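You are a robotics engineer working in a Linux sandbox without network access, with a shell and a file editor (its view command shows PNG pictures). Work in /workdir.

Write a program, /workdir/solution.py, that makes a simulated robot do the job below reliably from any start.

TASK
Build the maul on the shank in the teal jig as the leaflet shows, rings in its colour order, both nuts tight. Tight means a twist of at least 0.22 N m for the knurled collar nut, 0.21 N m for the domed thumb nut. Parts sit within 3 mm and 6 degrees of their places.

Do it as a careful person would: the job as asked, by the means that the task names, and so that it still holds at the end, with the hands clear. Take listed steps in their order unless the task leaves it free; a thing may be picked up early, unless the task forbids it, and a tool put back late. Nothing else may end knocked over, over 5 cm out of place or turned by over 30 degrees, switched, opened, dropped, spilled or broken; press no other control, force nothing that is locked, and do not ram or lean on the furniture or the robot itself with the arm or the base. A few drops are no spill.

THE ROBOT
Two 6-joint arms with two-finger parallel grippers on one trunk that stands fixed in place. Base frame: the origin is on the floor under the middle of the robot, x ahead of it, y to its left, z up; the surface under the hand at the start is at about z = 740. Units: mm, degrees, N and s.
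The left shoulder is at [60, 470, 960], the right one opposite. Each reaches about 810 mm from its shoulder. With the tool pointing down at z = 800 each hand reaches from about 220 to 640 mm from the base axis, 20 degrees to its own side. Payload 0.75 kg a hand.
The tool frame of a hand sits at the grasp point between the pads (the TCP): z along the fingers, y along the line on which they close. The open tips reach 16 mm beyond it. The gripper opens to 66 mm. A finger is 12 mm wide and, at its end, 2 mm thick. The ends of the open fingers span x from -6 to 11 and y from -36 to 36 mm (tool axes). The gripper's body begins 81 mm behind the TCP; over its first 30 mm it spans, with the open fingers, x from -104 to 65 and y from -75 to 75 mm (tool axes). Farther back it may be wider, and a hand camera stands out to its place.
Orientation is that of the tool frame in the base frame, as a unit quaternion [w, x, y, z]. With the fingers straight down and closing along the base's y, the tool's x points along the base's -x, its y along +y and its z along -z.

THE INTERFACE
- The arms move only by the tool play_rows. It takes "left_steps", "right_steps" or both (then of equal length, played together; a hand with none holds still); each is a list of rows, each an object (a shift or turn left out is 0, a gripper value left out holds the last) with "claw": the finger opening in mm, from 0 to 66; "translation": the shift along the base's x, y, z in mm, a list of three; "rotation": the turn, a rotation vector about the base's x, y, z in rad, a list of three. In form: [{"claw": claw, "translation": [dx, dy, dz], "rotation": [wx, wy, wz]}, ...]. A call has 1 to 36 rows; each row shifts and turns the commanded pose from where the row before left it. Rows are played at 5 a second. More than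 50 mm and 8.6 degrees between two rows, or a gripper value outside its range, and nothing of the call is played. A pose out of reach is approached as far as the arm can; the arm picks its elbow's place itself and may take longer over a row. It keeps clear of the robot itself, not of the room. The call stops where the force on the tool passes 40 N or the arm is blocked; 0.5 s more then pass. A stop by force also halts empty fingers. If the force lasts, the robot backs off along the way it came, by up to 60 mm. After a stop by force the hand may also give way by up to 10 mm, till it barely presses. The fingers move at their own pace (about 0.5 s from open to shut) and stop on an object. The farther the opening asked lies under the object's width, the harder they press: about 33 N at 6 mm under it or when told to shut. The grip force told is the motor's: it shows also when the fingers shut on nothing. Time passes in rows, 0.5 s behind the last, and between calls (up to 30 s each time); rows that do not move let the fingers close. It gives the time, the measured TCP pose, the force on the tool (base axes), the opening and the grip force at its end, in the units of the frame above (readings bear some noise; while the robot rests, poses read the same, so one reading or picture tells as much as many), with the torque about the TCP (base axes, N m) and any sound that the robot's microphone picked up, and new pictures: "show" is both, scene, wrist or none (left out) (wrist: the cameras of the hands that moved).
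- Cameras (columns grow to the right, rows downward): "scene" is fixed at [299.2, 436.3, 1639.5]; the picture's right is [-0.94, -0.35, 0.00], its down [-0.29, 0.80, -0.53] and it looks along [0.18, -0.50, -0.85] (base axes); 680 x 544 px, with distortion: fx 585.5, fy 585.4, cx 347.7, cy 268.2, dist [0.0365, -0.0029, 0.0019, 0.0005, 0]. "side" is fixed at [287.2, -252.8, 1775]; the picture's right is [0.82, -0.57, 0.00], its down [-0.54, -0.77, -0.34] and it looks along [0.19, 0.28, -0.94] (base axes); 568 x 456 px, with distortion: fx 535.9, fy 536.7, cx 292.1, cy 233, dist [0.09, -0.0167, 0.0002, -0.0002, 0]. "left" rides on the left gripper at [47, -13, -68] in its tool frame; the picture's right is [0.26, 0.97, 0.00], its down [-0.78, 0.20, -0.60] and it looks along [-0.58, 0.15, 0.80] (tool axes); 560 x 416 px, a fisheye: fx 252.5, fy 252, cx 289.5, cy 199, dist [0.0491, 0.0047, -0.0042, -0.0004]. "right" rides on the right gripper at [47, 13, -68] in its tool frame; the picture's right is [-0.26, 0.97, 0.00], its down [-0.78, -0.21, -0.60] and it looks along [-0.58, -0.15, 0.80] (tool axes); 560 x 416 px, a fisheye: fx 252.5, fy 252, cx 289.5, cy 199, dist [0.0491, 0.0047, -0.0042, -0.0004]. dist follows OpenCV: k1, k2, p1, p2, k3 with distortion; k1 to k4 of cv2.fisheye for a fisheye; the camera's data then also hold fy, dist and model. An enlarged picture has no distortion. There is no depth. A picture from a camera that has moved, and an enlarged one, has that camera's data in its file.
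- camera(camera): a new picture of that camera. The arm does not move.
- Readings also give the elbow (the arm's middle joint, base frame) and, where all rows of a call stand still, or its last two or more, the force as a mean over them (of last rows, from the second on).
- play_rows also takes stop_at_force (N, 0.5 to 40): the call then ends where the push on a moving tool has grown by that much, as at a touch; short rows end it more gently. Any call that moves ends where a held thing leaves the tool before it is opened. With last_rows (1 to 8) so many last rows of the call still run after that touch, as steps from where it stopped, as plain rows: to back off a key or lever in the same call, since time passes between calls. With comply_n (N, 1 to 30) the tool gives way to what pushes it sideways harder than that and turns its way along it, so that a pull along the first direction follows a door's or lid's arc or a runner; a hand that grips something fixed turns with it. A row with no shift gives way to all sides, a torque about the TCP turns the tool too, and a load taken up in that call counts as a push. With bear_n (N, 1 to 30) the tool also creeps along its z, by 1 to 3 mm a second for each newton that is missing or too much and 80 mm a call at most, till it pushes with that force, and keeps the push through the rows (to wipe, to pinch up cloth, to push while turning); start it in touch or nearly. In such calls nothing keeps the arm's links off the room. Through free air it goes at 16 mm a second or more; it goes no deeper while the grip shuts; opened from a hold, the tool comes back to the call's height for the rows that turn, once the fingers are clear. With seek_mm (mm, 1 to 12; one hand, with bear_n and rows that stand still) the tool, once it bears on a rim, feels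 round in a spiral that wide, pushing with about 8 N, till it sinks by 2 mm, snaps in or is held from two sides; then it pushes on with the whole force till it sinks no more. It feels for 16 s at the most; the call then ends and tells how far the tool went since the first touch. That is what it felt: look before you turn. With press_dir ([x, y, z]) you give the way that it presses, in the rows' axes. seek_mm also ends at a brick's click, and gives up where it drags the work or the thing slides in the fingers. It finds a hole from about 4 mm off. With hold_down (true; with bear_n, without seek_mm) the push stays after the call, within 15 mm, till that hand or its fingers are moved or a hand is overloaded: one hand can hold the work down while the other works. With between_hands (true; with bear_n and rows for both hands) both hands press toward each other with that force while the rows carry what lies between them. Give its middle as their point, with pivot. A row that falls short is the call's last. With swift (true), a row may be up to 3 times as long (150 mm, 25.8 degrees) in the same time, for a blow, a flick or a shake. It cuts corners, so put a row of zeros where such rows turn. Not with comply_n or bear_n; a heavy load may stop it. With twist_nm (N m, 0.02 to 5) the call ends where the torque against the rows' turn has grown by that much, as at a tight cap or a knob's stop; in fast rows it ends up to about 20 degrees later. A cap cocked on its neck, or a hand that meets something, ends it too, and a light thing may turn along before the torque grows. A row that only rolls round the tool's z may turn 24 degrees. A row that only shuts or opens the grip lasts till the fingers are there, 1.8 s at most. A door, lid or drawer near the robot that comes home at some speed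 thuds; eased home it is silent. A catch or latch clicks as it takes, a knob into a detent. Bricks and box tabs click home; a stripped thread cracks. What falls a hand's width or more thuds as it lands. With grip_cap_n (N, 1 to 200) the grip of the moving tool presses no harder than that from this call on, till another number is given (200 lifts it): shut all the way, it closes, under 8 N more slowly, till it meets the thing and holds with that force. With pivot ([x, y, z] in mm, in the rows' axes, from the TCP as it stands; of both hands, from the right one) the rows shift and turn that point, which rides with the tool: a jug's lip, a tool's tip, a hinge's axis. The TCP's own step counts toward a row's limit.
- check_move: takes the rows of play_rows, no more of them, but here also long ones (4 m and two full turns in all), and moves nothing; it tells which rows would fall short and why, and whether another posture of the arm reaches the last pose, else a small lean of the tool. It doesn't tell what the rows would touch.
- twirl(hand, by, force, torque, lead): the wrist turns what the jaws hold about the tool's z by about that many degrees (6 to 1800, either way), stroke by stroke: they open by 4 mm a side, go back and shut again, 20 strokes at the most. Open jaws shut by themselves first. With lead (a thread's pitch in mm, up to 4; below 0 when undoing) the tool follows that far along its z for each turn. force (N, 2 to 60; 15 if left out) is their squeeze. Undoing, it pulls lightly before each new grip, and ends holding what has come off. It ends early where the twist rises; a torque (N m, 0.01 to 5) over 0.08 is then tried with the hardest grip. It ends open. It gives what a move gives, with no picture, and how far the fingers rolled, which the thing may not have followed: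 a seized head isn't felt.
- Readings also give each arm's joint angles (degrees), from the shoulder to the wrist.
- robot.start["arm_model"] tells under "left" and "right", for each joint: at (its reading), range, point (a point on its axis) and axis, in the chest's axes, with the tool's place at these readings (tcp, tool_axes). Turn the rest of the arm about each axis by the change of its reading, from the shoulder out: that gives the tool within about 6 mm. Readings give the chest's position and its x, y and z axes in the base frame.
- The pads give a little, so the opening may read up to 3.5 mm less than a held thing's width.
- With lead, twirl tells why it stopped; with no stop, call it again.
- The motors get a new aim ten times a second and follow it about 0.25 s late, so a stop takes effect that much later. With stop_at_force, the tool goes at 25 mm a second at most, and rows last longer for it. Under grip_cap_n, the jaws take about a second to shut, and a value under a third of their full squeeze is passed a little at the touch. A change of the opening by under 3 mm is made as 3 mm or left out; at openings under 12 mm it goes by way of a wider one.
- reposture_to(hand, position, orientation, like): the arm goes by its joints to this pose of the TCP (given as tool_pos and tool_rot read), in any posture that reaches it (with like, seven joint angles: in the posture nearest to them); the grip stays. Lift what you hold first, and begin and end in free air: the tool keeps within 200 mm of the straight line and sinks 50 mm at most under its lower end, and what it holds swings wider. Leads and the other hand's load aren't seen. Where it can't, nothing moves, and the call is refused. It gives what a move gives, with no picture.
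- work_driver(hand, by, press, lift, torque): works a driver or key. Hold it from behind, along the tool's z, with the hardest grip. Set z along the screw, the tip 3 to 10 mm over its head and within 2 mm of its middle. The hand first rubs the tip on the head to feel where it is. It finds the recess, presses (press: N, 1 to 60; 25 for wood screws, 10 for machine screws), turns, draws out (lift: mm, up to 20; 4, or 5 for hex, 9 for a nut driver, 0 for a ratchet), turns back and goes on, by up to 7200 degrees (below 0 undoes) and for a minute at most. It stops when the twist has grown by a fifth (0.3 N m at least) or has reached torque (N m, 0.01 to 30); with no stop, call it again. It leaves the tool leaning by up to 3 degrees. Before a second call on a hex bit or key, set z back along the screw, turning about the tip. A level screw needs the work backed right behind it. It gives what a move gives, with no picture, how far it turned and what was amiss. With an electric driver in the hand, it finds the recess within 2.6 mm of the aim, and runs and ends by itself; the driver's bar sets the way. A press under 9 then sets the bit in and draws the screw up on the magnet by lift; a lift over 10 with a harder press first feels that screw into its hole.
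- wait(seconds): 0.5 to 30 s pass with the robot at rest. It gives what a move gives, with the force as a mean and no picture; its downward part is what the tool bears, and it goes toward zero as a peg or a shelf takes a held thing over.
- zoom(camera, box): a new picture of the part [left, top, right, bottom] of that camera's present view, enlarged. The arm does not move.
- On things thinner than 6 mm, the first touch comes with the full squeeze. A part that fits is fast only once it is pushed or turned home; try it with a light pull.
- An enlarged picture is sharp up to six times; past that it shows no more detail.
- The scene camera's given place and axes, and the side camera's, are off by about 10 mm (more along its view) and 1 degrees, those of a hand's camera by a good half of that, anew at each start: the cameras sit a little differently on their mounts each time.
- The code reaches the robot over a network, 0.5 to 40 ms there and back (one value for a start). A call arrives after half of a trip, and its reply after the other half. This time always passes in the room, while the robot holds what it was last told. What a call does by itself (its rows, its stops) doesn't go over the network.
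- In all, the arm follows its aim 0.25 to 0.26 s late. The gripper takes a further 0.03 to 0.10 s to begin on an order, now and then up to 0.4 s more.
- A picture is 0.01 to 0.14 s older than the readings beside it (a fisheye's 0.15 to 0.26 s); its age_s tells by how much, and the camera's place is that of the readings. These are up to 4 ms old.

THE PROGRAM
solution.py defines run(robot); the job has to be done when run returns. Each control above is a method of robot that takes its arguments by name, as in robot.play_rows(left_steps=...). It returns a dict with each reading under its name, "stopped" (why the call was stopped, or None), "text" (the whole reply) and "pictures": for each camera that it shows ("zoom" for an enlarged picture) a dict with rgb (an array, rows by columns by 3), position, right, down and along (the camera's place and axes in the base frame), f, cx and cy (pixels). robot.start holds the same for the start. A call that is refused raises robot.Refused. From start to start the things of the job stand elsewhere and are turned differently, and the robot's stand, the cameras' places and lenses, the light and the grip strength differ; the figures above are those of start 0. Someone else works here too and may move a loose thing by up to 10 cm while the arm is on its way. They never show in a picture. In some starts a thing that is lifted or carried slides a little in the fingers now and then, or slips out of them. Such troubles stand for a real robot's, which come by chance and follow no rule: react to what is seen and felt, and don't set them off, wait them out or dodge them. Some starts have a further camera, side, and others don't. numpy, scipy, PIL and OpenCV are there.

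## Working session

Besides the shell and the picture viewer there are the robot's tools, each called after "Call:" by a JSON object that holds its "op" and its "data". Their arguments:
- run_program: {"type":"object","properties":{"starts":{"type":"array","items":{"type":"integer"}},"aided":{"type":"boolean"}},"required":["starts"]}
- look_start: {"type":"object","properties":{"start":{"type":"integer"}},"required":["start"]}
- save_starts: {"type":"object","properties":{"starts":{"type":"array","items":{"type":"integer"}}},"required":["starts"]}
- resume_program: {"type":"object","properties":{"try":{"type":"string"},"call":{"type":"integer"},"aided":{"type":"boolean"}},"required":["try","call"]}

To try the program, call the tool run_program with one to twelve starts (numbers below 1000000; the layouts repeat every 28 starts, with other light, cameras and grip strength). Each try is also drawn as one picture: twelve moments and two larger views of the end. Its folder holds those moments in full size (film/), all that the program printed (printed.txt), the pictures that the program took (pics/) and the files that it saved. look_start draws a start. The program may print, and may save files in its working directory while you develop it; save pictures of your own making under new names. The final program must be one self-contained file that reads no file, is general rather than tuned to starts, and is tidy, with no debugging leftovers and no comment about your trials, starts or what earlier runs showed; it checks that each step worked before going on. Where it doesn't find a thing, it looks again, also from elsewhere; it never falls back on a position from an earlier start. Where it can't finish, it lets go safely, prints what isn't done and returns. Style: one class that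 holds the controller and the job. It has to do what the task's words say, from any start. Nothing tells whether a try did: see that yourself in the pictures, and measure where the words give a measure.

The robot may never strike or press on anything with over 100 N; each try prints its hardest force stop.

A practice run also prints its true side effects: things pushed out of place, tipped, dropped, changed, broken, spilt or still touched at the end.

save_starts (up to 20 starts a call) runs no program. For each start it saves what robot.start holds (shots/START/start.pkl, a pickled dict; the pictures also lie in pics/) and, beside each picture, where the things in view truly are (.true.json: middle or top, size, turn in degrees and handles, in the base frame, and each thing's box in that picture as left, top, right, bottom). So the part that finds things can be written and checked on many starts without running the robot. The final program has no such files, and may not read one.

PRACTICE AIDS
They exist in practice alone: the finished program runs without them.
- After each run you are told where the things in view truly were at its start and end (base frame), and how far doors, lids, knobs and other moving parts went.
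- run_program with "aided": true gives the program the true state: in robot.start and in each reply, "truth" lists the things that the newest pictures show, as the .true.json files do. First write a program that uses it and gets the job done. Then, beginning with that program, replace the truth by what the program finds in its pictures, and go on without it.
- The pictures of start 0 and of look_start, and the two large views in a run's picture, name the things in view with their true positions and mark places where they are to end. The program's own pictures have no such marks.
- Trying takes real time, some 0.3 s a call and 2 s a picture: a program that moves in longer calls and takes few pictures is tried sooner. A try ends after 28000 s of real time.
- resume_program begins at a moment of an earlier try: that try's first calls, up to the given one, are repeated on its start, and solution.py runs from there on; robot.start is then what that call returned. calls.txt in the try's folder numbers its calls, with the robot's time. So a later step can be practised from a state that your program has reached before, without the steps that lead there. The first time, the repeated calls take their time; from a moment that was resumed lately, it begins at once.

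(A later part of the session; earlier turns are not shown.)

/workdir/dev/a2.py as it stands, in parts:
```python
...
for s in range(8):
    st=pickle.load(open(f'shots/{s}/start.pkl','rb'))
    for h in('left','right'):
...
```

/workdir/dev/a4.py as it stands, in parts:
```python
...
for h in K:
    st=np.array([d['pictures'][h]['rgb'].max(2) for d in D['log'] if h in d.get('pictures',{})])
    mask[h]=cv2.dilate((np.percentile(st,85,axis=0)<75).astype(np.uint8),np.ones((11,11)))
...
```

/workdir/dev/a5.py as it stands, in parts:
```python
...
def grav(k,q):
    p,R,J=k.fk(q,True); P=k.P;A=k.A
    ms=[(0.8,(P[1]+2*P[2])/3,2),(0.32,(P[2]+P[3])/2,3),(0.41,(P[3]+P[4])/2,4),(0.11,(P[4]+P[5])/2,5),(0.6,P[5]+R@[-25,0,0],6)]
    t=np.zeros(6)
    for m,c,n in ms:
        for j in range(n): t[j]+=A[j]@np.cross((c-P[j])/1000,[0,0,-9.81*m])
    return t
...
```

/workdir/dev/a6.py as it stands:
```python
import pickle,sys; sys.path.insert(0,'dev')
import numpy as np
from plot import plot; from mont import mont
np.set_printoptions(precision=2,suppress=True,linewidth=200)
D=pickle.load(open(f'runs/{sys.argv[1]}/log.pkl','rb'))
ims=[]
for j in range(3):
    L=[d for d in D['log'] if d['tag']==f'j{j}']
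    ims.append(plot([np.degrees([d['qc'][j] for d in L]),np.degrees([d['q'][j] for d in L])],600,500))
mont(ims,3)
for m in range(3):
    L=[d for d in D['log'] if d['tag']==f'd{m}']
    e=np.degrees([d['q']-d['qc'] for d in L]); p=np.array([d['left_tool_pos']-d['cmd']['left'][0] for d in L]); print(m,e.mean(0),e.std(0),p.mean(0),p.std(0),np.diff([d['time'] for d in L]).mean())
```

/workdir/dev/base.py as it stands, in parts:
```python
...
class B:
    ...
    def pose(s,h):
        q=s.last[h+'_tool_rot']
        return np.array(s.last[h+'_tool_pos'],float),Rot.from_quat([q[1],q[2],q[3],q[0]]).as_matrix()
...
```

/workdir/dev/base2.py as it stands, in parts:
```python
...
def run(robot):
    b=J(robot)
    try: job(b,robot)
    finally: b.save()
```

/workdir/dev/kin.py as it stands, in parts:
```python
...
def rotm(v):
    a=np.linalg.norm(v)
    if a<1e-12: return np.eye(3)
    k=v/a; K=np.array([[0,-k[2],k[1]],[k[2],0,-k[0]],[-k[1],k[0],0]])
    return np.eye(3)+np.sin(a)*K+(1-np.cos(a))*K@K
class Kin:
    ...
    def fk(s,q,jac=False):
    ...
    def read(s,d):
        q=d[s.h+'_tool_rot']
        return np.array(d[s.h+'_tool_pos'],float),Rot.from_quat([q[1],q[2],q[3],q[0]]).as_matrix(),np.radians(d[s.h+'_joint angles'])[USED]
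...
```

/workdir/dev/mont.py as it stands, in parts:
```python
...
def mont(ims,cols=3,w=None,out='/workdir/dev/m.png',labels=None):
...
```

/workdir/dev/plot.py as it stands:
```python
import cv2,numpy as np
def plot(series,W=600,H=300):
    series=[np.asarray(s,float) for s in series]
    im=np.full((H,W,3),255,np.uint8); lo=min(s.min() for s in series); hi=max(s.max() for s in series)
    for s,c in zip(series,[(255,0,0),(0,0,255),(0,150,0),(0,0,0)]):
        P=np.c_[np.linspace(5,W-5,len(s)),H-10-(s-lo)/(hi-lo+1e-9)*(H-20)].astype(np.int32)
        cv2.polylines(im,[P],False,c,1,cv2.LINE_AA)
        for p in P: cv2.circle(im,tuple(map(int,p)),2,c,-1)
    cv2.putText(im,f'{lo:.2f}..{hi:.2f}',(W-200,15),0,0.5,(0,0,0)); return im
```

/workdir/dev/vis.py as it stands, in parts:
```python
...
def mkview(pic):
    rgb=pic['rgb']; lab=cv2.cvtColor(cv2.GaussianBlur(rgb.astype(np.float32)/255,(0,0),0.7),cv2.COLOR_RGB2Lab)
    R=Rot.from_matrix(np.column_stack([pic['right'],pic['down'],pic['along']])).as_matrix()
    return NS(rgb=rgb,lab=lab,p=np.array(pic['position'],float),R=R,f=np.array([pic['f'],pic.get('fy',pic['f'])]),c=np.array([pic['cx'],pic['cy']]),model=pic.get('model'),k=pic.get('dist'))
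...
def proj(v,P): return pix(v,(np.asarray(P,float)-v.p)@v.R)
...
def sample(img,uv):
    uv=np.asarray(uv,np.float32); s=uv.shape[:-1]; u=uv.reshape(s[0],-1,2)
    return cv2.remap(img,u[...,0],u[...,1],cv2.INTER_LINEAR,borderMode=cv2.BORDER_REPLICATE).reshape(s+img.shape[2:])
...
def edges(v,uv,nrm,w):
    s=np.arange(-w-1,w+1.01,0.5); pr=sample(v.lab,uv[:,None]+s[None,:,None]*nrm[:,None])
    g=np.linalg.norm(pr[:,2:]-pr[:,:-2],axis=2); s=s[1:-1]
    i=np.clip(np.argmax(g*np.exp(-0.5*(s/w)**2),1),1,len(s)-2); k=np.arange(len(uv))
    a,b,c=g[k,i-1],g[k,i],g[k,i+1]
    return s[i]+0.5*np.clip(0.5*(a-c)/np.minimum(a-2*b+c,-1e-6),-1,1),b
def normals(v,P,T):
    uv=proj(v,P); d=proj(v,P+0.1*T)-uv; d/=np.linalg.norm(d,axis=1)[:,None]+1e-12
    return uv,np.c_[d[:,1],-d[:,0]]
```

```bash
cd /workdir; python3 dev/a6.py $(ls runs | tail -1)
```

```text
0 [-0.07  1.76  0.22  0.18  0.2  -0.13] [0.04 0.12 0.24 0.19 0.27 0.21] [  0.24   0.44 -23.44] [0.58 0.72 1.7 ] 3.9285714285714266
1 [ 0.01  1.57  0.34  0.16  0.34 -0.1 ] [0.09 0.18 0.3  0.24 0.24 0.32] [ -0.96   0.46 -22.4 ] [0.88 0.35 2.57] 7.5428571428571445
2 [ 0.06  1.28  0.84 -0.19 -0.07  0.29] [0.06 0.2  0.17 0.16 0.17 0.24] [ -1.14   0.92 -21.78] [0.41 0.49 3.03] 3.942857142857142
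```

View /workdir/dev/m.png

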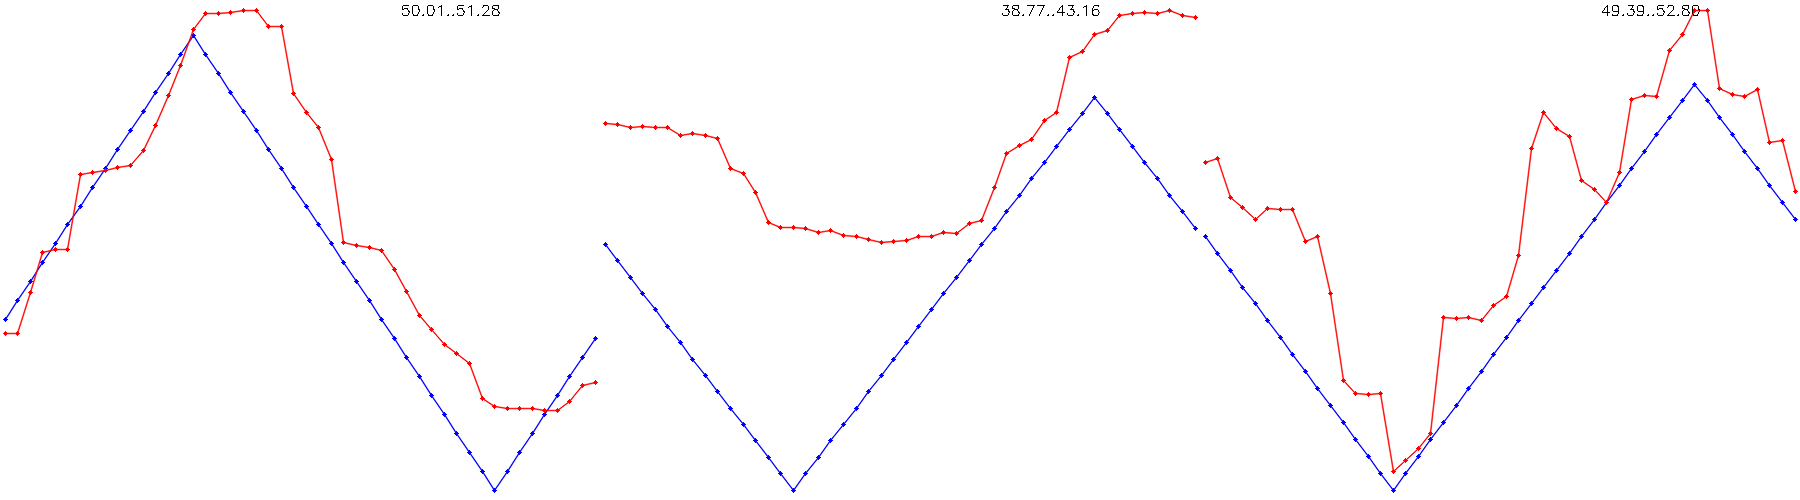

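```bash
cd /workdir; cat > dev/a7.py <<'E'
import pickle,sys; sys.path.insert(0,'dev')
from kin import *; from vis import *; from mont import mont
from scipy.optimize import least_squares
np.set_printoptions(precision=2,suppress=True,linewidth=200)
def fingers(sh,w=66):
    xb,xa,zt,e,xb2,t1,xa2,t2,e2=sh; P=[];T=[];I=[]
    for s in(-1,1):
        f=lambda x,y,z:np.array([x,s*(w/2+y),z])
        for a,b,n in((f(xb,e,zt),f(xb2,e2,-30),14),(f(xb,e,zt),f(xa,e,zt),8),(f(xa,t1,zt),f(xa2,t2,-14),12)):
            u=np.linspace(0.12,0.88,n)[:,None]; P.append(a+(b-a)*u); T.append(np.tile((b-a)/np.linalg.norm(b-a),(n,1))); I.append(np.tile(f(4,0,4),(n,1)))
    return np.vstack(P),np.vstack(T),np.vstack(I)
sh=np.array([-6,6,16,0,-6,2,18,8,0.])
V=[]
for s in range(40):
    st=pickle.load(open(f'shots/{s}/start.pkl','rb'))
    for h in('left','right'):
        p,R,q=Kin(st,h).read(st); v=mkview(st['pictures'][h]); v.R=R.T@v.R; v.p=np.array([47,-13 if h=='left' else 13,-68.]); v.p0=v.p.copy(); v.R0=v.R.copy(); V.append(v)
def setp(v,x): v.p=v.p0+x[:3]; v.R=rotm(np.radians(x[3:]))@v.R0
g=np.arange(-12,12.1,1.); G=np.stack(np.meshgrid(g,g,g),-1).reshape(-1,3)
for rnd in range(2):
  P,T,I=fingers(sh)
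  for v in V:
    setp(v,np.zeros(6)); uv,n=normals(v,P,T); n*=np.sign(((uv-proj(v,I))*n).sum(1))[:,None]
    U=proj(v,P[None]-G[:,None]); L=np.clip(v.lab[...,0],0,40)
    sc=(sample(L,U+3*n)-sample(L,U-3*n)).sum(1); v.x=np.r_[G[sc.argmax()],0,0,0]; setp(v,v.x)
  for w in(8,5,3,2,2):
    P,T,I=fingers(sh)
    for v in V:
        uv,v.n=normals(v,P,T); s,gg=edges(v,uv,v.n,w); v.e=uv+v.n*s[:,None]
    def res(v,x,sh):
        setp(v,x); return np.r_[((proj(v,fingers(sh)[0])-v.e)*v.n).sum(1)/0.3,x[:3]/4,x[3:]/0.45]
    for it in range(2):
        H=np.eye(9)*0.01; b=np.zeros(9); keep=[]
        for v in V:
            r=res(v,v.x,sh); A=np.array([res(v,v.x+d,sh)-r for d in np.eye(6)*1e-3]).T*1e3; Bm=np.array([res(v,v.x,sh+d)-r for d in np.eye(9)*1e-3]).T*1e3
            W=1/(1+(r/w)**2); W[-6:]=1; AA=np.linalg.inv(A.T*W@A); AB=A.T*W@Bm; Ar=A.T*W@r
            H+=Bm.T*W@Bm-AB.T@AA@AB; b+=Bm.T*W@r-AB.T@AA@Ar; keep.append((AA,AB,Ar)); v.r=r
        d=-np.linalg.solve(H,b); sh=sh+d
        for v,(AA,AB,Ar) in zip(V,keep): v.x=v.x-AA@(Ar+AB@d); setp(v,v.x)
    print(w,sh,np.median([np.median(abs(v.r[:-6]))*.3 for v in V]),np.max([np.median(abs(v.r[:-6]))*.3 for v in V]))
X=np.array([v.x for v in V]); print(X.mean(0),X.std(0),abs(X).max(0))
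ims=[]
for v in V[:4]:
    im=cv2.resize(v.rgb[...,::-1],None,fx=2,fy=2)
    for u in proj(v,fingers(sh)[0]): cv2.circle(im,tuple(np.round(u*2+0.5).astype(int)),1,(255,255,0),-1)
    ims.append(im[150:650,150:950])
mont(ims,2)
E
time python3 dev/a7.py
```

```text
8 [ 7.34 16.23  5.09 -5.4  -2.51 -4.77 19.37  5.1  -3.2 ] 0.4112773575119555 3.295268790187665
5 [ 7.1  15.06  2.18 -5.49 -4.19 -3.1  18.54  3.11 -2.47] 0.1645001194899285 0.791571804039033
3 [ 7.91 15.74  0.71 -6.04 -2.81 -3.86 18.82  2.06 -3.17] 0.11344021479311009 0.5843426163148059
2 [ 9.27 16.86 -1.65 -6.98 -0.65 -5.   19.47 -0.06 -4.31] 0.10513571184693693 0.3983091508907342
2 [ 9.95 17.38 -2.83 -7.45  0.34 -5.4  19.72 -0.92 -4.85] 0.10157071979572402 0.19415315555468488
8 [ 8.26 16.04  0.76 -6.27 -2.53 -4.1  19.12  1.86 -3.38] 0.12432501643277993 0.31600095156359587
5 [ 8.76 16.4  -0.72 -6.61 -1.55 -4.43 19.21  0.81 -3.85] 0.10333849942916512 0.27995106754426097
3 [ 9.68 17.14 -2.35 -7.26 -0.11 -5.13 19.61 -0.55 -4.61] 0.10388398446280103 0.20468292203639732
2 [10.86 18.11 -4.49 -8.07  1.85 -6.13 20.11 -2.3  -5.64] 0.09530984687516524 0.1931881456190561
2 [11.49 18.62 -5.67 -8.52  2.96 -6.61 20.42 -3.38 -6.21] 0.09473890802995687 0.16756542342676237
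[ 0.   -0.12  0.05 -0.19 -0.03 -0.06] [3.34 4.74 4.35 0.34 0.39 0.36] [ 9.45 11.73 11.6   1.11  1.    0.98]
real	0m16.980s
user	0m17.144s
sys	0m0.653s
```

View /workdir/dev/m.png

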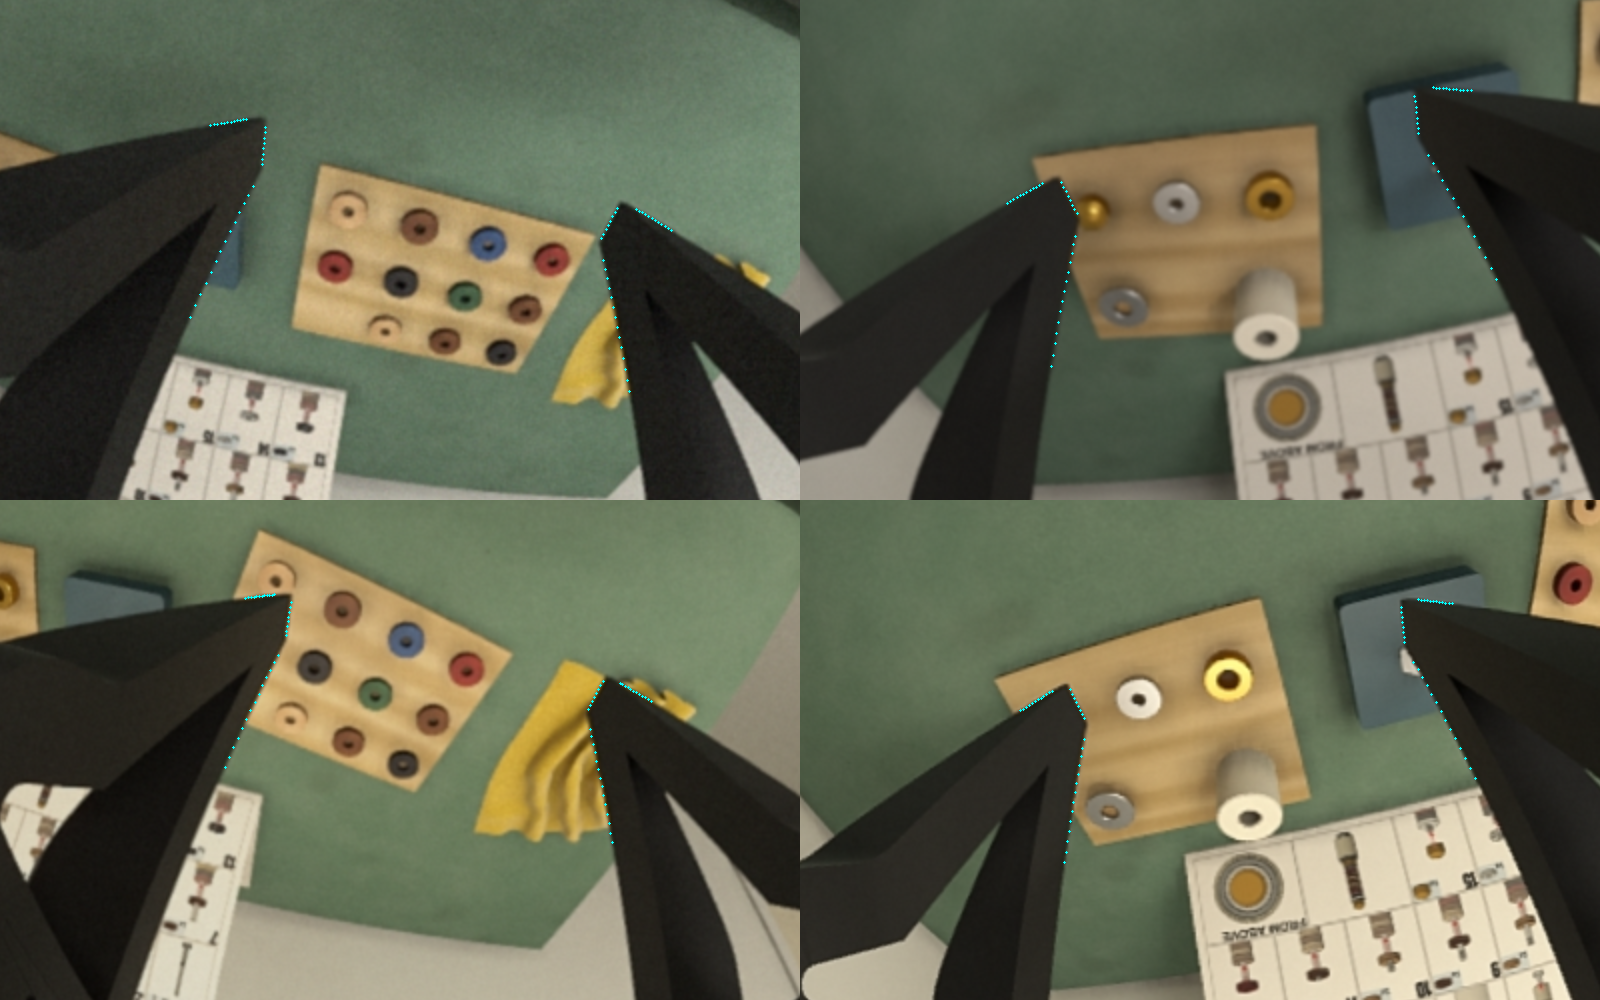

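```bash
cd /workdir; sed -i 's/H=np.eye(9)\*0.01;/H=np.eye(9)*0.01; H[3,3]=1e9;/; s/sh=np.array(\[-6,6,16,0,-6,2,18,8,0.\])/sh=np.array([-1,9,16,0,-12,2,15,9,1.])/' dev/a7.py; python3 dev/a7.py
```

```text
8 [ -0.95   8.45  16.24  -0.   -16.86   3.12  14.98  13.95   4.17] 0.1349703320376944 0.31460309239769685
5 [ -0.87   8.73  16.07  -0.   -17.04   2.62  15.09  14.54   4.34] 0.1106502094234687 0.21754241713517436
3 [ -0.88   8.78  16.    -0.   -17.02   2.45  15.08  14.49   4.34] 0.09684302184997001 0.19040609724517857
2 [ -0.87   8.75  15.97  -0.   -17.08   2.59  15.05  14.54   4.38] 0.09953177007031924 0.17094814249182408
2 [ -0.87   8.76  15.97  -0.   -17.11   2.55  15.04  14.6    4.4 ] 0.09616656649828992 0.16881840080335417
8 [ -0.89   8.72  16.3   -0.   -16.97   2.68  15.01  15.06   4.28] 0.11500182213368011 0.4024052991029474
5 [ -0.87   8.72  16.07  -0.   -17.02   2.62  15.06  14.66   4.33] 0.10364090015550428 0.23622363259345047
3 [ -0.88   8.74  15.96  -0.   -17.03   2.59  15.07  14.47   4.35] 0.1000661091051104 0.1889758188012233
2 [ -0.87   8.77  15.97  -0.   -17.11   2.53  15.03  14.63   4.39] 0.09364558539573423 0.2083433925477476
2 [ -0.87   8.76  15.97  -0.   -17.06   2.54  15.05  14.56   4.37] 0.09798254655529248 0.17091514955093948
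[-0.   -0.15 -0.   -0.18 -0.03 -0.07] [4.55 3.68 5.82 0.35 0.36 0.36] [13.01 11.46 15.56  1.34  1.11  0.92]
```

```bash
cd /workdir; cat > dev/a8.py <<'E'
exec(open('dev/a5.py').read().split("for run in")[0])
for run in('005_start0','005_start1'):
  st,out=pickle.load(open(f'dev/cal_{run}.pkl','rb'))
  for h in('left','right'):
    k=Kin(st,h); O=[o for o in out if o['h']==h]
    for i,o in enumerate(O): o['dir']=np.sign(o['q']-O[i-1]['q']) if i else np.zeros(6); o['g']=grav(k,o['q'])
    if h=='left': O=[o for i,o in enumerate(O) if i not in(8,12,13,14,15,16,17,18,19)]
    O=O[1:]
    mp=np.array([47,13*(1 if h=='right' else -1),-68.]); mR=Rot.from_matrix([k.fk(o['q'])[1].T@o['R0'] for o in O]).mean().as_matrix()
    qm=np.mean([o['q'] for o in O],0)
    for mode in('none','base','dir','gain','base dir','base dir gain'):
        def res(x):
            r=[]
            for o in O:
                dq=x[:6]+('dir' in mode)*x[12:18]*o['dir']+('gain' in mode)*x[24:30]*(o['q']-qm)
                p,R=k.fk(o['q']+np.radians(dq)); pc=p+R@(mp+x[6:9]); Rc=R@rotm(np.radians(x[9:12]))@mR
                if 'base' in mode: M=rotm(np.radians(x[21:24])); pc=M@(pc-k.pt[1])+k.pt[1]+4*x[18:21]; Rc=M@Rc
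                r.append(np.r_[pc-o['p'],np.degrees(Rot.from_matrix(Rc@o['R'].T).as_rotvec())*3])
            return np.r_[np.ravel(r),x[:6]/2*.3,x[6:9]/5*.3,x[9:12]/.5*.3,x[12:]/.5*.3]
        s=least_squares(res,np.zeros(30)); r=s.fun[:6*len(O)].reshape(-1,6)/[1,1,1,3,3,3]
        print(run[-1],h[0],mode,'rms',r.std(0),'dir',s.x[12:18] if 'dir' in mode else '','base',s.x[18:24]*[4,4,4,1,1,1] if 'base' in mode else '','gain',s.x[24:] if 'gain' in mode else '')
E
python3 dev/a8.py
```

```text
0 l none rms [0.4  0.65 0.45 0.15 0.14 0.08] dir  base  gain 
0 l base rms [0.29 0.44 0.28 0.15 0.11 0.06] dir  base [-2.88 -1.26  1.77  0.34 -0.18  0.03] gain 
0 l dir rms [0.36 0.65 0.36 0.16 0.16 0.07] dir [-0.    0.02 -0.03  0.02  0.    0.03] base  gain 
0 l gain rms [0.37 0.65 0.33 0.16 0.15 0.08] dir  base  gain [-0.04  0.18 -0.02 -0.11 -0.01 -0.06]
0 l base dir rms [0.27 0.45 0.26 0.14 0.11 0.06] dir [-0.02  0.    0.01 -0.    0.01 -0.01] base [-3.   -1.59  1.83  0.34 -0.17  0.04] gain 
0 l base dir gain rms [0.27 0.42 0.21 0.14 0.11 0.05] dir [-0.01  0.01  0.01 -0.    0.05 -0.01] base [-3.07 -1.93  1.56  0.33 -0.23  0.04] gain [-0.32  0.07 -0.01 -0.15 -0.12 -0.16]
0 r none rms [0.69 0.49 1.09 0.11 0.24 0.11] dir  base  gain 
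0 r base rms [0.65 0.64 0.84 0.12 0.2  0.11] dir  base [ 1.98 -5.27  4.64  0.63 -0.43  0.04] gain 
0 r dir rms [0.61 0.4  0.99 0.13 0.2  0.14] dir [ 0.07  0.03 -0.04  0.23 -0.1   0.15] base  gain 
0 r gain rms [0.62 0.47 0.63 0.1  0.23 0.12] dir  base  gain [ 0.91  0.89 -0.16 -0.09 -0.4  -0.1 ]
0 r base dir rms [0.59 0.53 0.82 0.13 0.19 0.13] dir [ 0.06  0.02 -0.02  0.23 -0.09  0.17] base [ 0.87 -4.32  3.59  0.45 -0.33  0.03] gain 
0 r base dir gain rms [0.56 0.38 0.58 0.12 0.18 0.13] dir [ 0.07 -0.02 -0.    0.22 -0.04  0.2 ] base [ 3.07  0.    1.01  0.38 -0.22  0.03] gain [ 0.83  1.13 -0.2  -0.25 -0.38 -0.09]
1 l none rms [0.51 0.44 0.51 0.1  0.18 0.05] dir  base  gain 
1 l base rms [0.44 0.31 0.29 0.11 0.17 0.05] dir  base [-3.17 -1.85  1.27  0.09  0.39  0.01] gain 
1 l dir rms [0.48 0.44 0.48 0.11 0.18 0.05] dir [-0.02  0.02 -0.03 -0.02 -0.02 -0.01] base  gain 
1 l gain rms [0.47 0.43 0.37 0.12 0.17 0.05] dir  base  gain [-0.08  0.2  -0.08 -0.28 -0.15 -0.15]
1 l base dir rms [0.42 0.3  0.28 0.11 0.17 0.05] dir [-0.03  0.01  0.03 -0.02 -0.01 -0.03] base [-3.5  -2.13  1.51  0.06  0.35  0.01] gain 
1 l base dir gain rms [0.38 0.32 0.25 0.11 0.16 0.04] dir [-0.03  0.01  0.02 -0.02  0.03 -0.02] base [-3.57 -2.53  1.38  0.04  0.3   0.02] gain [-0.19  0.1   0.04 -0.14 -0.16 -0.13]
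1 r none rms [0.36 0.4  0.63 0.09 0.07 0.09] dir  base  gain 
1 r base rms [0.32 0.32 0.34 0.08 0.06 0.08] dir  base [-4.06 -2.23  4.06 -0.32  0.18  0.  ] gain 
1 r dir rms [0.38 0.41 0.49 0.09 0.06 0.07] dir [ 0.    0.02 -0.03  0.   -0.03  0.07] base  gain 
1 r gain rms [0.37 0.34 0.27 0.09 0.07 0.06] dir  base  gain [ 0.46  0.59 -0.11  0.04 -0.08  0.15]
1 r base dir rms [0.31 0.31 0.32 0.08 0.06 0.07] dir [ 0.01  0.01 -0.01  0.03 -0.02  0.1 ] base [-3.6  -1.79  4.34 -0.14  0.09  0.  ] gain 
1 r base dir gain rms [0.29 0.24 0.27 0.07 0.06 0.05] dir [ 0.01 -0.01 -0.01 -0.02 -0.01  0.03] base [-2.12  0.72  4.41  0.05  0.02  0.  ] gain [ 0.43  0.58 -0.02  0.13 -0.06  0.24]
```

```bash
cd /workdir; mkdir -p src; cat > src/a_head.py <<'E'
"""Builds the leather-handled maul on the shank in the teal jig.

Neither arm gets over the shank with the tool straight down, so all parts are carried in a leaning
hand and the nuts are turned in strokes about the shank. The arms and hand cameras are calibrated
on the things on the table, and each part is measured against the shank before it is threaded.
Lengths are in mm; angles are in rad unless a name or comment says degrees.
"""
from types import SimpleNamespace as Record

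import cv2
import numpy as np
from scipy.ndimage import maximum_filter
from scipy.optimize import least_squares
from scipy.spatial import ConvexHull
from scipy.spatial.transform import Rotation

UP = np.array([0.0, 0.0, 1.0])
TABLE_Z = 740.0
BOARD_Z = 746.0
JIG_Z = 764.0
SEAT_Z = 765.0
TIP_Z = 958.0

# The arms: the six joints in use, their sag and friction in degrees (fixed, and per N m of load).
JOINTS = [0, 1, 3, 4, 5, 6]
SAG_PER_LOAD = np.radians([0, 0.15, 0.15, 0, 0.15, 0])
DRAG_PER_LOAD = np.radians([0, 0.10, 0.14, 0, 0, 0])
DRAG = np.radians([0.1, 0, 0, 0, 0.15, 0.2])

# A finger in the tool frame, with y counted outward from its pad.
FINGER_EDGES = [((-0.9, 0, 16), (-17.1, 4.4, -30), 14), ((-0.9, 0, 16), (8.8, 0, 16), 8),
                ((8.8, 2.5, 16), (15.0, 14.6, -14), 12)]
FINGER_FACES = ConvexHull([(x, y, 16) for x in (-1, 9) for y in (0, 2.5)]
                          + [(x, y, -70) for x in (-31, 27) for y in (8, 37)]).equations
FINGER_CORNER = np.array([8.6, 0.0, 16.0])
E
cat > src/b_kin.py <<'E'


# ---------------------------------------------------------------- kinematics

def unit(vector):
    return vector / (np.linalg.norm(vector, axis=-1, keepdims=True) + 1e-12)


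def turn(rotvec):
    """The matrix of a rotation vector."""
    return cv2.Rodrigues(np.asarray(rotvec, float))[0]


def level(heading):
    """The level direction with this heading."""
    return np.array([np.cos(heading), np.sin(heading), 0.0])


def heading_of(vector):
    return np.arctan2(vector[1], vector[0])


def at_height(point, z):
    return np.array([point[0], point[1], z], float)


def leaning(degrees, point=(0, 0, 0)):
    """A hold: a point of the tool frame, and the direction in it that is to point up."""
    lean = np.radians(degrees)
    return Record(point=np.array(point, float), up=np.array([-np.sin(lean), 0, -np.cos(lean)]))


def make_arm(start, side):
    model, picture = start["arm_model"][side], start["pictures"][side]
    chest = np.array(start["chest position"])
    arm = Record(side=side, zero=np.radians(model["at"])[JOINTS], limits=np.radians(model["range"])[JOINTS],
                 points=np.array(model["point"])[JOINTS] + chest, axes=unit(np.array(model["axis"])[JOINTS]),
                 tcp=np.array(model["tcp"]) + chest,
                 tool=Rotation.from_matrix(np.transpose(model["tool_axes"])).as_matrix(),
                 offset=np.zeros(6), flex=np.zeros(6), trend=np.zeros(6), trim=np.zeros((2, 6)),
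                 aim=None, in_step=False, opening=66.0)
    arm.q, arm.shoulder = arm.zero.copy(), arm.points[1]
    arm.eye = arm.tool.T @ (picture["position"] - arm.tcp)
    arm.eye_axes = arm.tool.T @ camera_axes(picture)
    return arm


def chain(arm, q):
    """The tool's place and axes at these joint angles, and each joint's place and axis."""
    rotation, shift = np.eye(3), np.zeros(3)
    points, axes = np.empty((6, 3)), np.empty((6, 3))
    for i in range(6):
        points[i], axes[i] = rotation @ arm.points[i] + shift, rotation @ arm.axes[i]
        rotation = rotation @ turn(arm.axes[i] * (q[i] - arm.zero[i]))
        shift = points[i] - rotation @ arm.points[i]
    return rotation @ arm.tcp + shift, rotation @ arm.tool, points, axes


def joint_loads(arm, q):
    """Roughly what the arm's own weight puts on each joint, in N m."""
    _, tool, points, axes = chain(arm, q)
    centres = np.vstack([(points[1:-1] + points[2:]) / 2, points[5] - 25 * tool[:, 0]])
    weights = np.triu(np.ones((6, 5)), -1) * [8.0, 3.2, 4.0, 1.1, 6.0]
    levers = (weights @ centres - weights.sum(1)[:, None] * points) / 1000
    return axes[:, 1] * levers[:, 0] - axes[:, 0] * levers[:, 1]


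def true_chain(arm, q):
    """Like chain, for where the arm really is when its motors read q."""
    return chain(arm, q + arm.offset + arm.flex * joint_loads(arm, q))


def read_joints(arm, reply):
    """The joint angles of a reply, refined by its finer tool pose."""
    q = np.radians(reply[arm.side + "_joint angles"])[JOINTS]
    tcp, tool, points, axes = chain(arm, q)
    told = Rotation.from_quat(np.roll(reply[arm.side + "_tool_rot"], -1)).as_matrix()
    miss = np.r_[(reply[arm.side + "_tool_pos"] - tcp) / 200, Rotation.from_matrix(told @ tool.T).as_rotvec()]
    jacobian = np.vstack([np.cross(axes, tcp - points).T / 200, axes.T])
    return q + np.linalg.solve(jacobian.T @ jacobian + np.eye(6), jacobian.T @ miss)


def solve(arm, q, hold, target, heading=None, in_plane=False):
    """Joint angles near q that bring a hold upright to a target, or None.

    The turn about the vertical is set by heading, or by an unrolled forearm (in_plane), or left free.
    """
    q = np.array(q, float)
    for _ in range(60):
        tcp, tool, points, axes = true_chain(arm, q)
        place, up = tcp + tool @ hold.point, tool @ hold.up
        miss = np.r_[target - place, -200 * up[:2]]
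        jacobian = np.vstack([np.cross(axes, place - points).T, 200 * np.cross(axes, up).T[:2]])
        if heading is not None:
            miss = np.r_[miss, 200 * np.angle(np.exp(1j * (heading + np.pi / 2 - heading_of(tool[:, 1]))))]
            jacobian = np.vstack([jacobian, 200 * axes[:, 2]])
        elif in_plane:
            miss = np.r_[miss, -200 * q[3]]
            jacobian = np.vstack([jacobian, 200 * np.eye(6)[3]])
        if np.linalg.norm(miss) < 0.02:
            inside = np.all((q > arm.limits[:, 0] + 0.1) & (q < arm.limits[:, 1] - 0.1))
            return q if inside and q[2] > np.radians(30) else None
        step = jacobian.T @ np.linalg.solve(jacobian @ jacobian.T + 4 * np.eye(len(miss)), miss)
        q += step * min(1.0, 0.25 / np.abs(step).max())
    return None


def posture(arm, hold, target, heading=None):
    """Elbow-up joint angles for a hold at a target, or None if that is out of reach."""
    outward = heading_of(target - arm.shoulder)
    q = solve(arm, [outward * arm.axes[0, 2], 0.5, 1.5, 0, 0.6, 0], hold, target, in_plane=True)
    if heading is not None:
        for share in (0.25, 0.5, 0.75, 1.0):
            q = None if q is None else solve(arm, q, hold, target, outward + share * (heading - outward))
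    return q


def ease(count):
    """Shares of a move for so many rows, with a soft start and end."""
    speeds = np.minimum(np.minimum(np.arange(count) + 0.5, count - np.arange(count) - 0.5), 3.0)
    return np.cumsum(speeds) / speeds.sum()


def straight_path(arm, start, goal, point, speed):
    """Joint angles, row by row, that take a point of the tool along a straight line."""
    ends = [true_chain(arm, q)[:2] for q in (start, goal)]
    first, last = [tcp + tool @ point for tcp, tool in ends]
    count = max(np.linalg.norm(last - first) / (speed / 5), np.abs(goal - start).max() / np.radians(7),
                Rotation.from_matrix(ends[0][1].T @ ends[1][1]).magnitude() / np.radians(5.5))
    path = []
    for share in ease(int(np.ceil(count + min(count, 3))) + 1)[:-1]:
        guess = start + share * (goal - start)
        hold = Record(point=point, up=unit((1 - share) * ends[0][1][2] + share * ends[1][1][2]))
        q = solve(arm, guess, hold, first + share * (last - first))
        path.append(guess if q is None else q)
    return path + [goal]
E
cat > dev/t_kin.py <<'E'
import pickle
exec(open('src/a_head.py').read()+open('src/b_kin.py').read())
camera_axes=lambda p:np.column_stack([p['right'],p['down'],p['along']])
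np.set_printoptions(precision=0,suppress=True,linewidth=200)
st=pickle.load(open('shots/0/start.pkl','rb'))
R=make_arm(st,'right'); L=make_arm(st,'left')
f=lambda q: None if q is None else np.degrees(q)
for z,ths in((838,(35,45,60,70)),(955,(25,35,50))):
  for th in ths:
    T=np.array([515,-80,z]); o=heading_of(T-R.shoulder)
    print(z,th,[f(posture(R,leaning(th,FINGER_CORNER),T,o+np.radians(d))) for d in(0,15,30,45,60,80,100)])
for th in(35,38,40,42,45,50):
    print(th,[f(posture(L,leaning(th,FINGER_CORNER),np.array([515,-80,z]))) for z in(985,975,965,900,847)])
for th in(10,15,20,25):
    print(th,[f(posture(R,leaning(th,FINGER_CORNER),np.array([515,-80,z]))) for z in(1030,985,975,965,900,847)])
E
python3 dev/t_kin.py | sed 's/array//g; s/[()., ]\+/ /g'
```

```text
838 35 [ [41 36 84 0 25 -0 ] [ 37 36 83 22 29 -35 ] [ 34 39 78 33 39 -59 ] [ 32 43 70 37 51 -74 ] [ 30 49 59 37 64 -85 ] [ 29 61 35 35 86 -95 ] None]
838 45 [ [41 33 94 0 8 -0 ] [ 36 34 92 54 17 -67 ] [ 32 37 87 57 32 -83 ] [ 29 42 77 54 47 -91 ] [ 27 49 64 50 63 -96 ] [ 26 63 35 45 87 -99 ] None]
838 60 [ [ 41 34 104 -0 -18 -0 ] [ 34 35 102 -52 -24 39 ] [ 29 38 95 -82 -36 56 ] [ 25 44 84 -100 -50 64 ] [ 23 51 68 -112 -66 69 ] None None]
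838 70 [ [ 41 37 108 -0 -35 -0 ] [ 33 38 106 -36 -37 22 ] [ 27 41 98 -65 -45 39 ] [ 23 47 86 -87 -56 51 ] [ 22 54 69 -101 -70 60 ] None None]
955 25 [ [41 34 60 -0 61 -0 ] [ 38 35 59 8 63 -20 ] [ 36 37 54 15 68 -38 ] [ 34 42 47 20 76 -53 ] [ 33 49 33 23 88 -66 ] None None]
955 35 [ [41 27 75 0 43 -0 ] [ 37 28 74 15 46 -26 ] [ 34 31 68 25 54 -47 ] [ 32 36 60 31 65 -63 ] [ 30 44 46 33 79 -74 ] None None]
955 50 [ [41 21 92 -0 17 -0 ] [ 35 22 90 40 25 -50 ] [ 31 26 84 51 39 -71 ] [ 28 32 74 52 56 -82 ] [ 26 41 58 51 73 -87 ] None None]
35 [None None None None None]
38 [None None None None [50 60 37 -0 45 -0 ] ]
40 [None None None [50 56 36 -0 49 -0 ] [50 58 42 -0 40 -0 ] ]
42 [None None None [50 54 41 -0 43 -0 ] [50 56 46 -0 36 -0 ] ]
45 [ [50 51 31 -0 53 -0 ] [50 50 34 -0 50 -0 ] [50 50 37 -0 48 -0 ] [50 51 47 -0 37 -0 ] [50 54 51 -0 29 -0 ] ]
50 [ [50 45 45 -0 40 -0 ] [50 45 47 -0 38 -0 ] [50 45 48 -0 36 -0 ] [50 48 56 -0 26 -0 ] [50 52 58 -0 20 -0 ] ]
10 [None None None None [41 51 37 -0 82 -0 ] [41 52 45 -0 73 -0 ] ]
15 [None None [41 46 32 -0 87 -0 ] [41 45 35 -0 84 -0 ] [41 44 50 -0 71 -0 ] [41 47 56 -0 62 -0 ] ]
20 [None [41 39 44 -0 77 -0 ] [41 39 46 -0 75 -0 ] [41 39 49 -0 73 -0 ] [41 40 59 -0 61 -0 ] [41 43 64 -0 53 -0 ] ]
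25 [ [41 35 44 -0 76 -0 ] [41 34 55 -0 66 -0 ] [41 34 57 -0 65 -0 ] [41 34 59 -0 63 -0 ] [41 36 67 -0 52 -0 ] [41 39 72 -0 44 -0 ] ]
```

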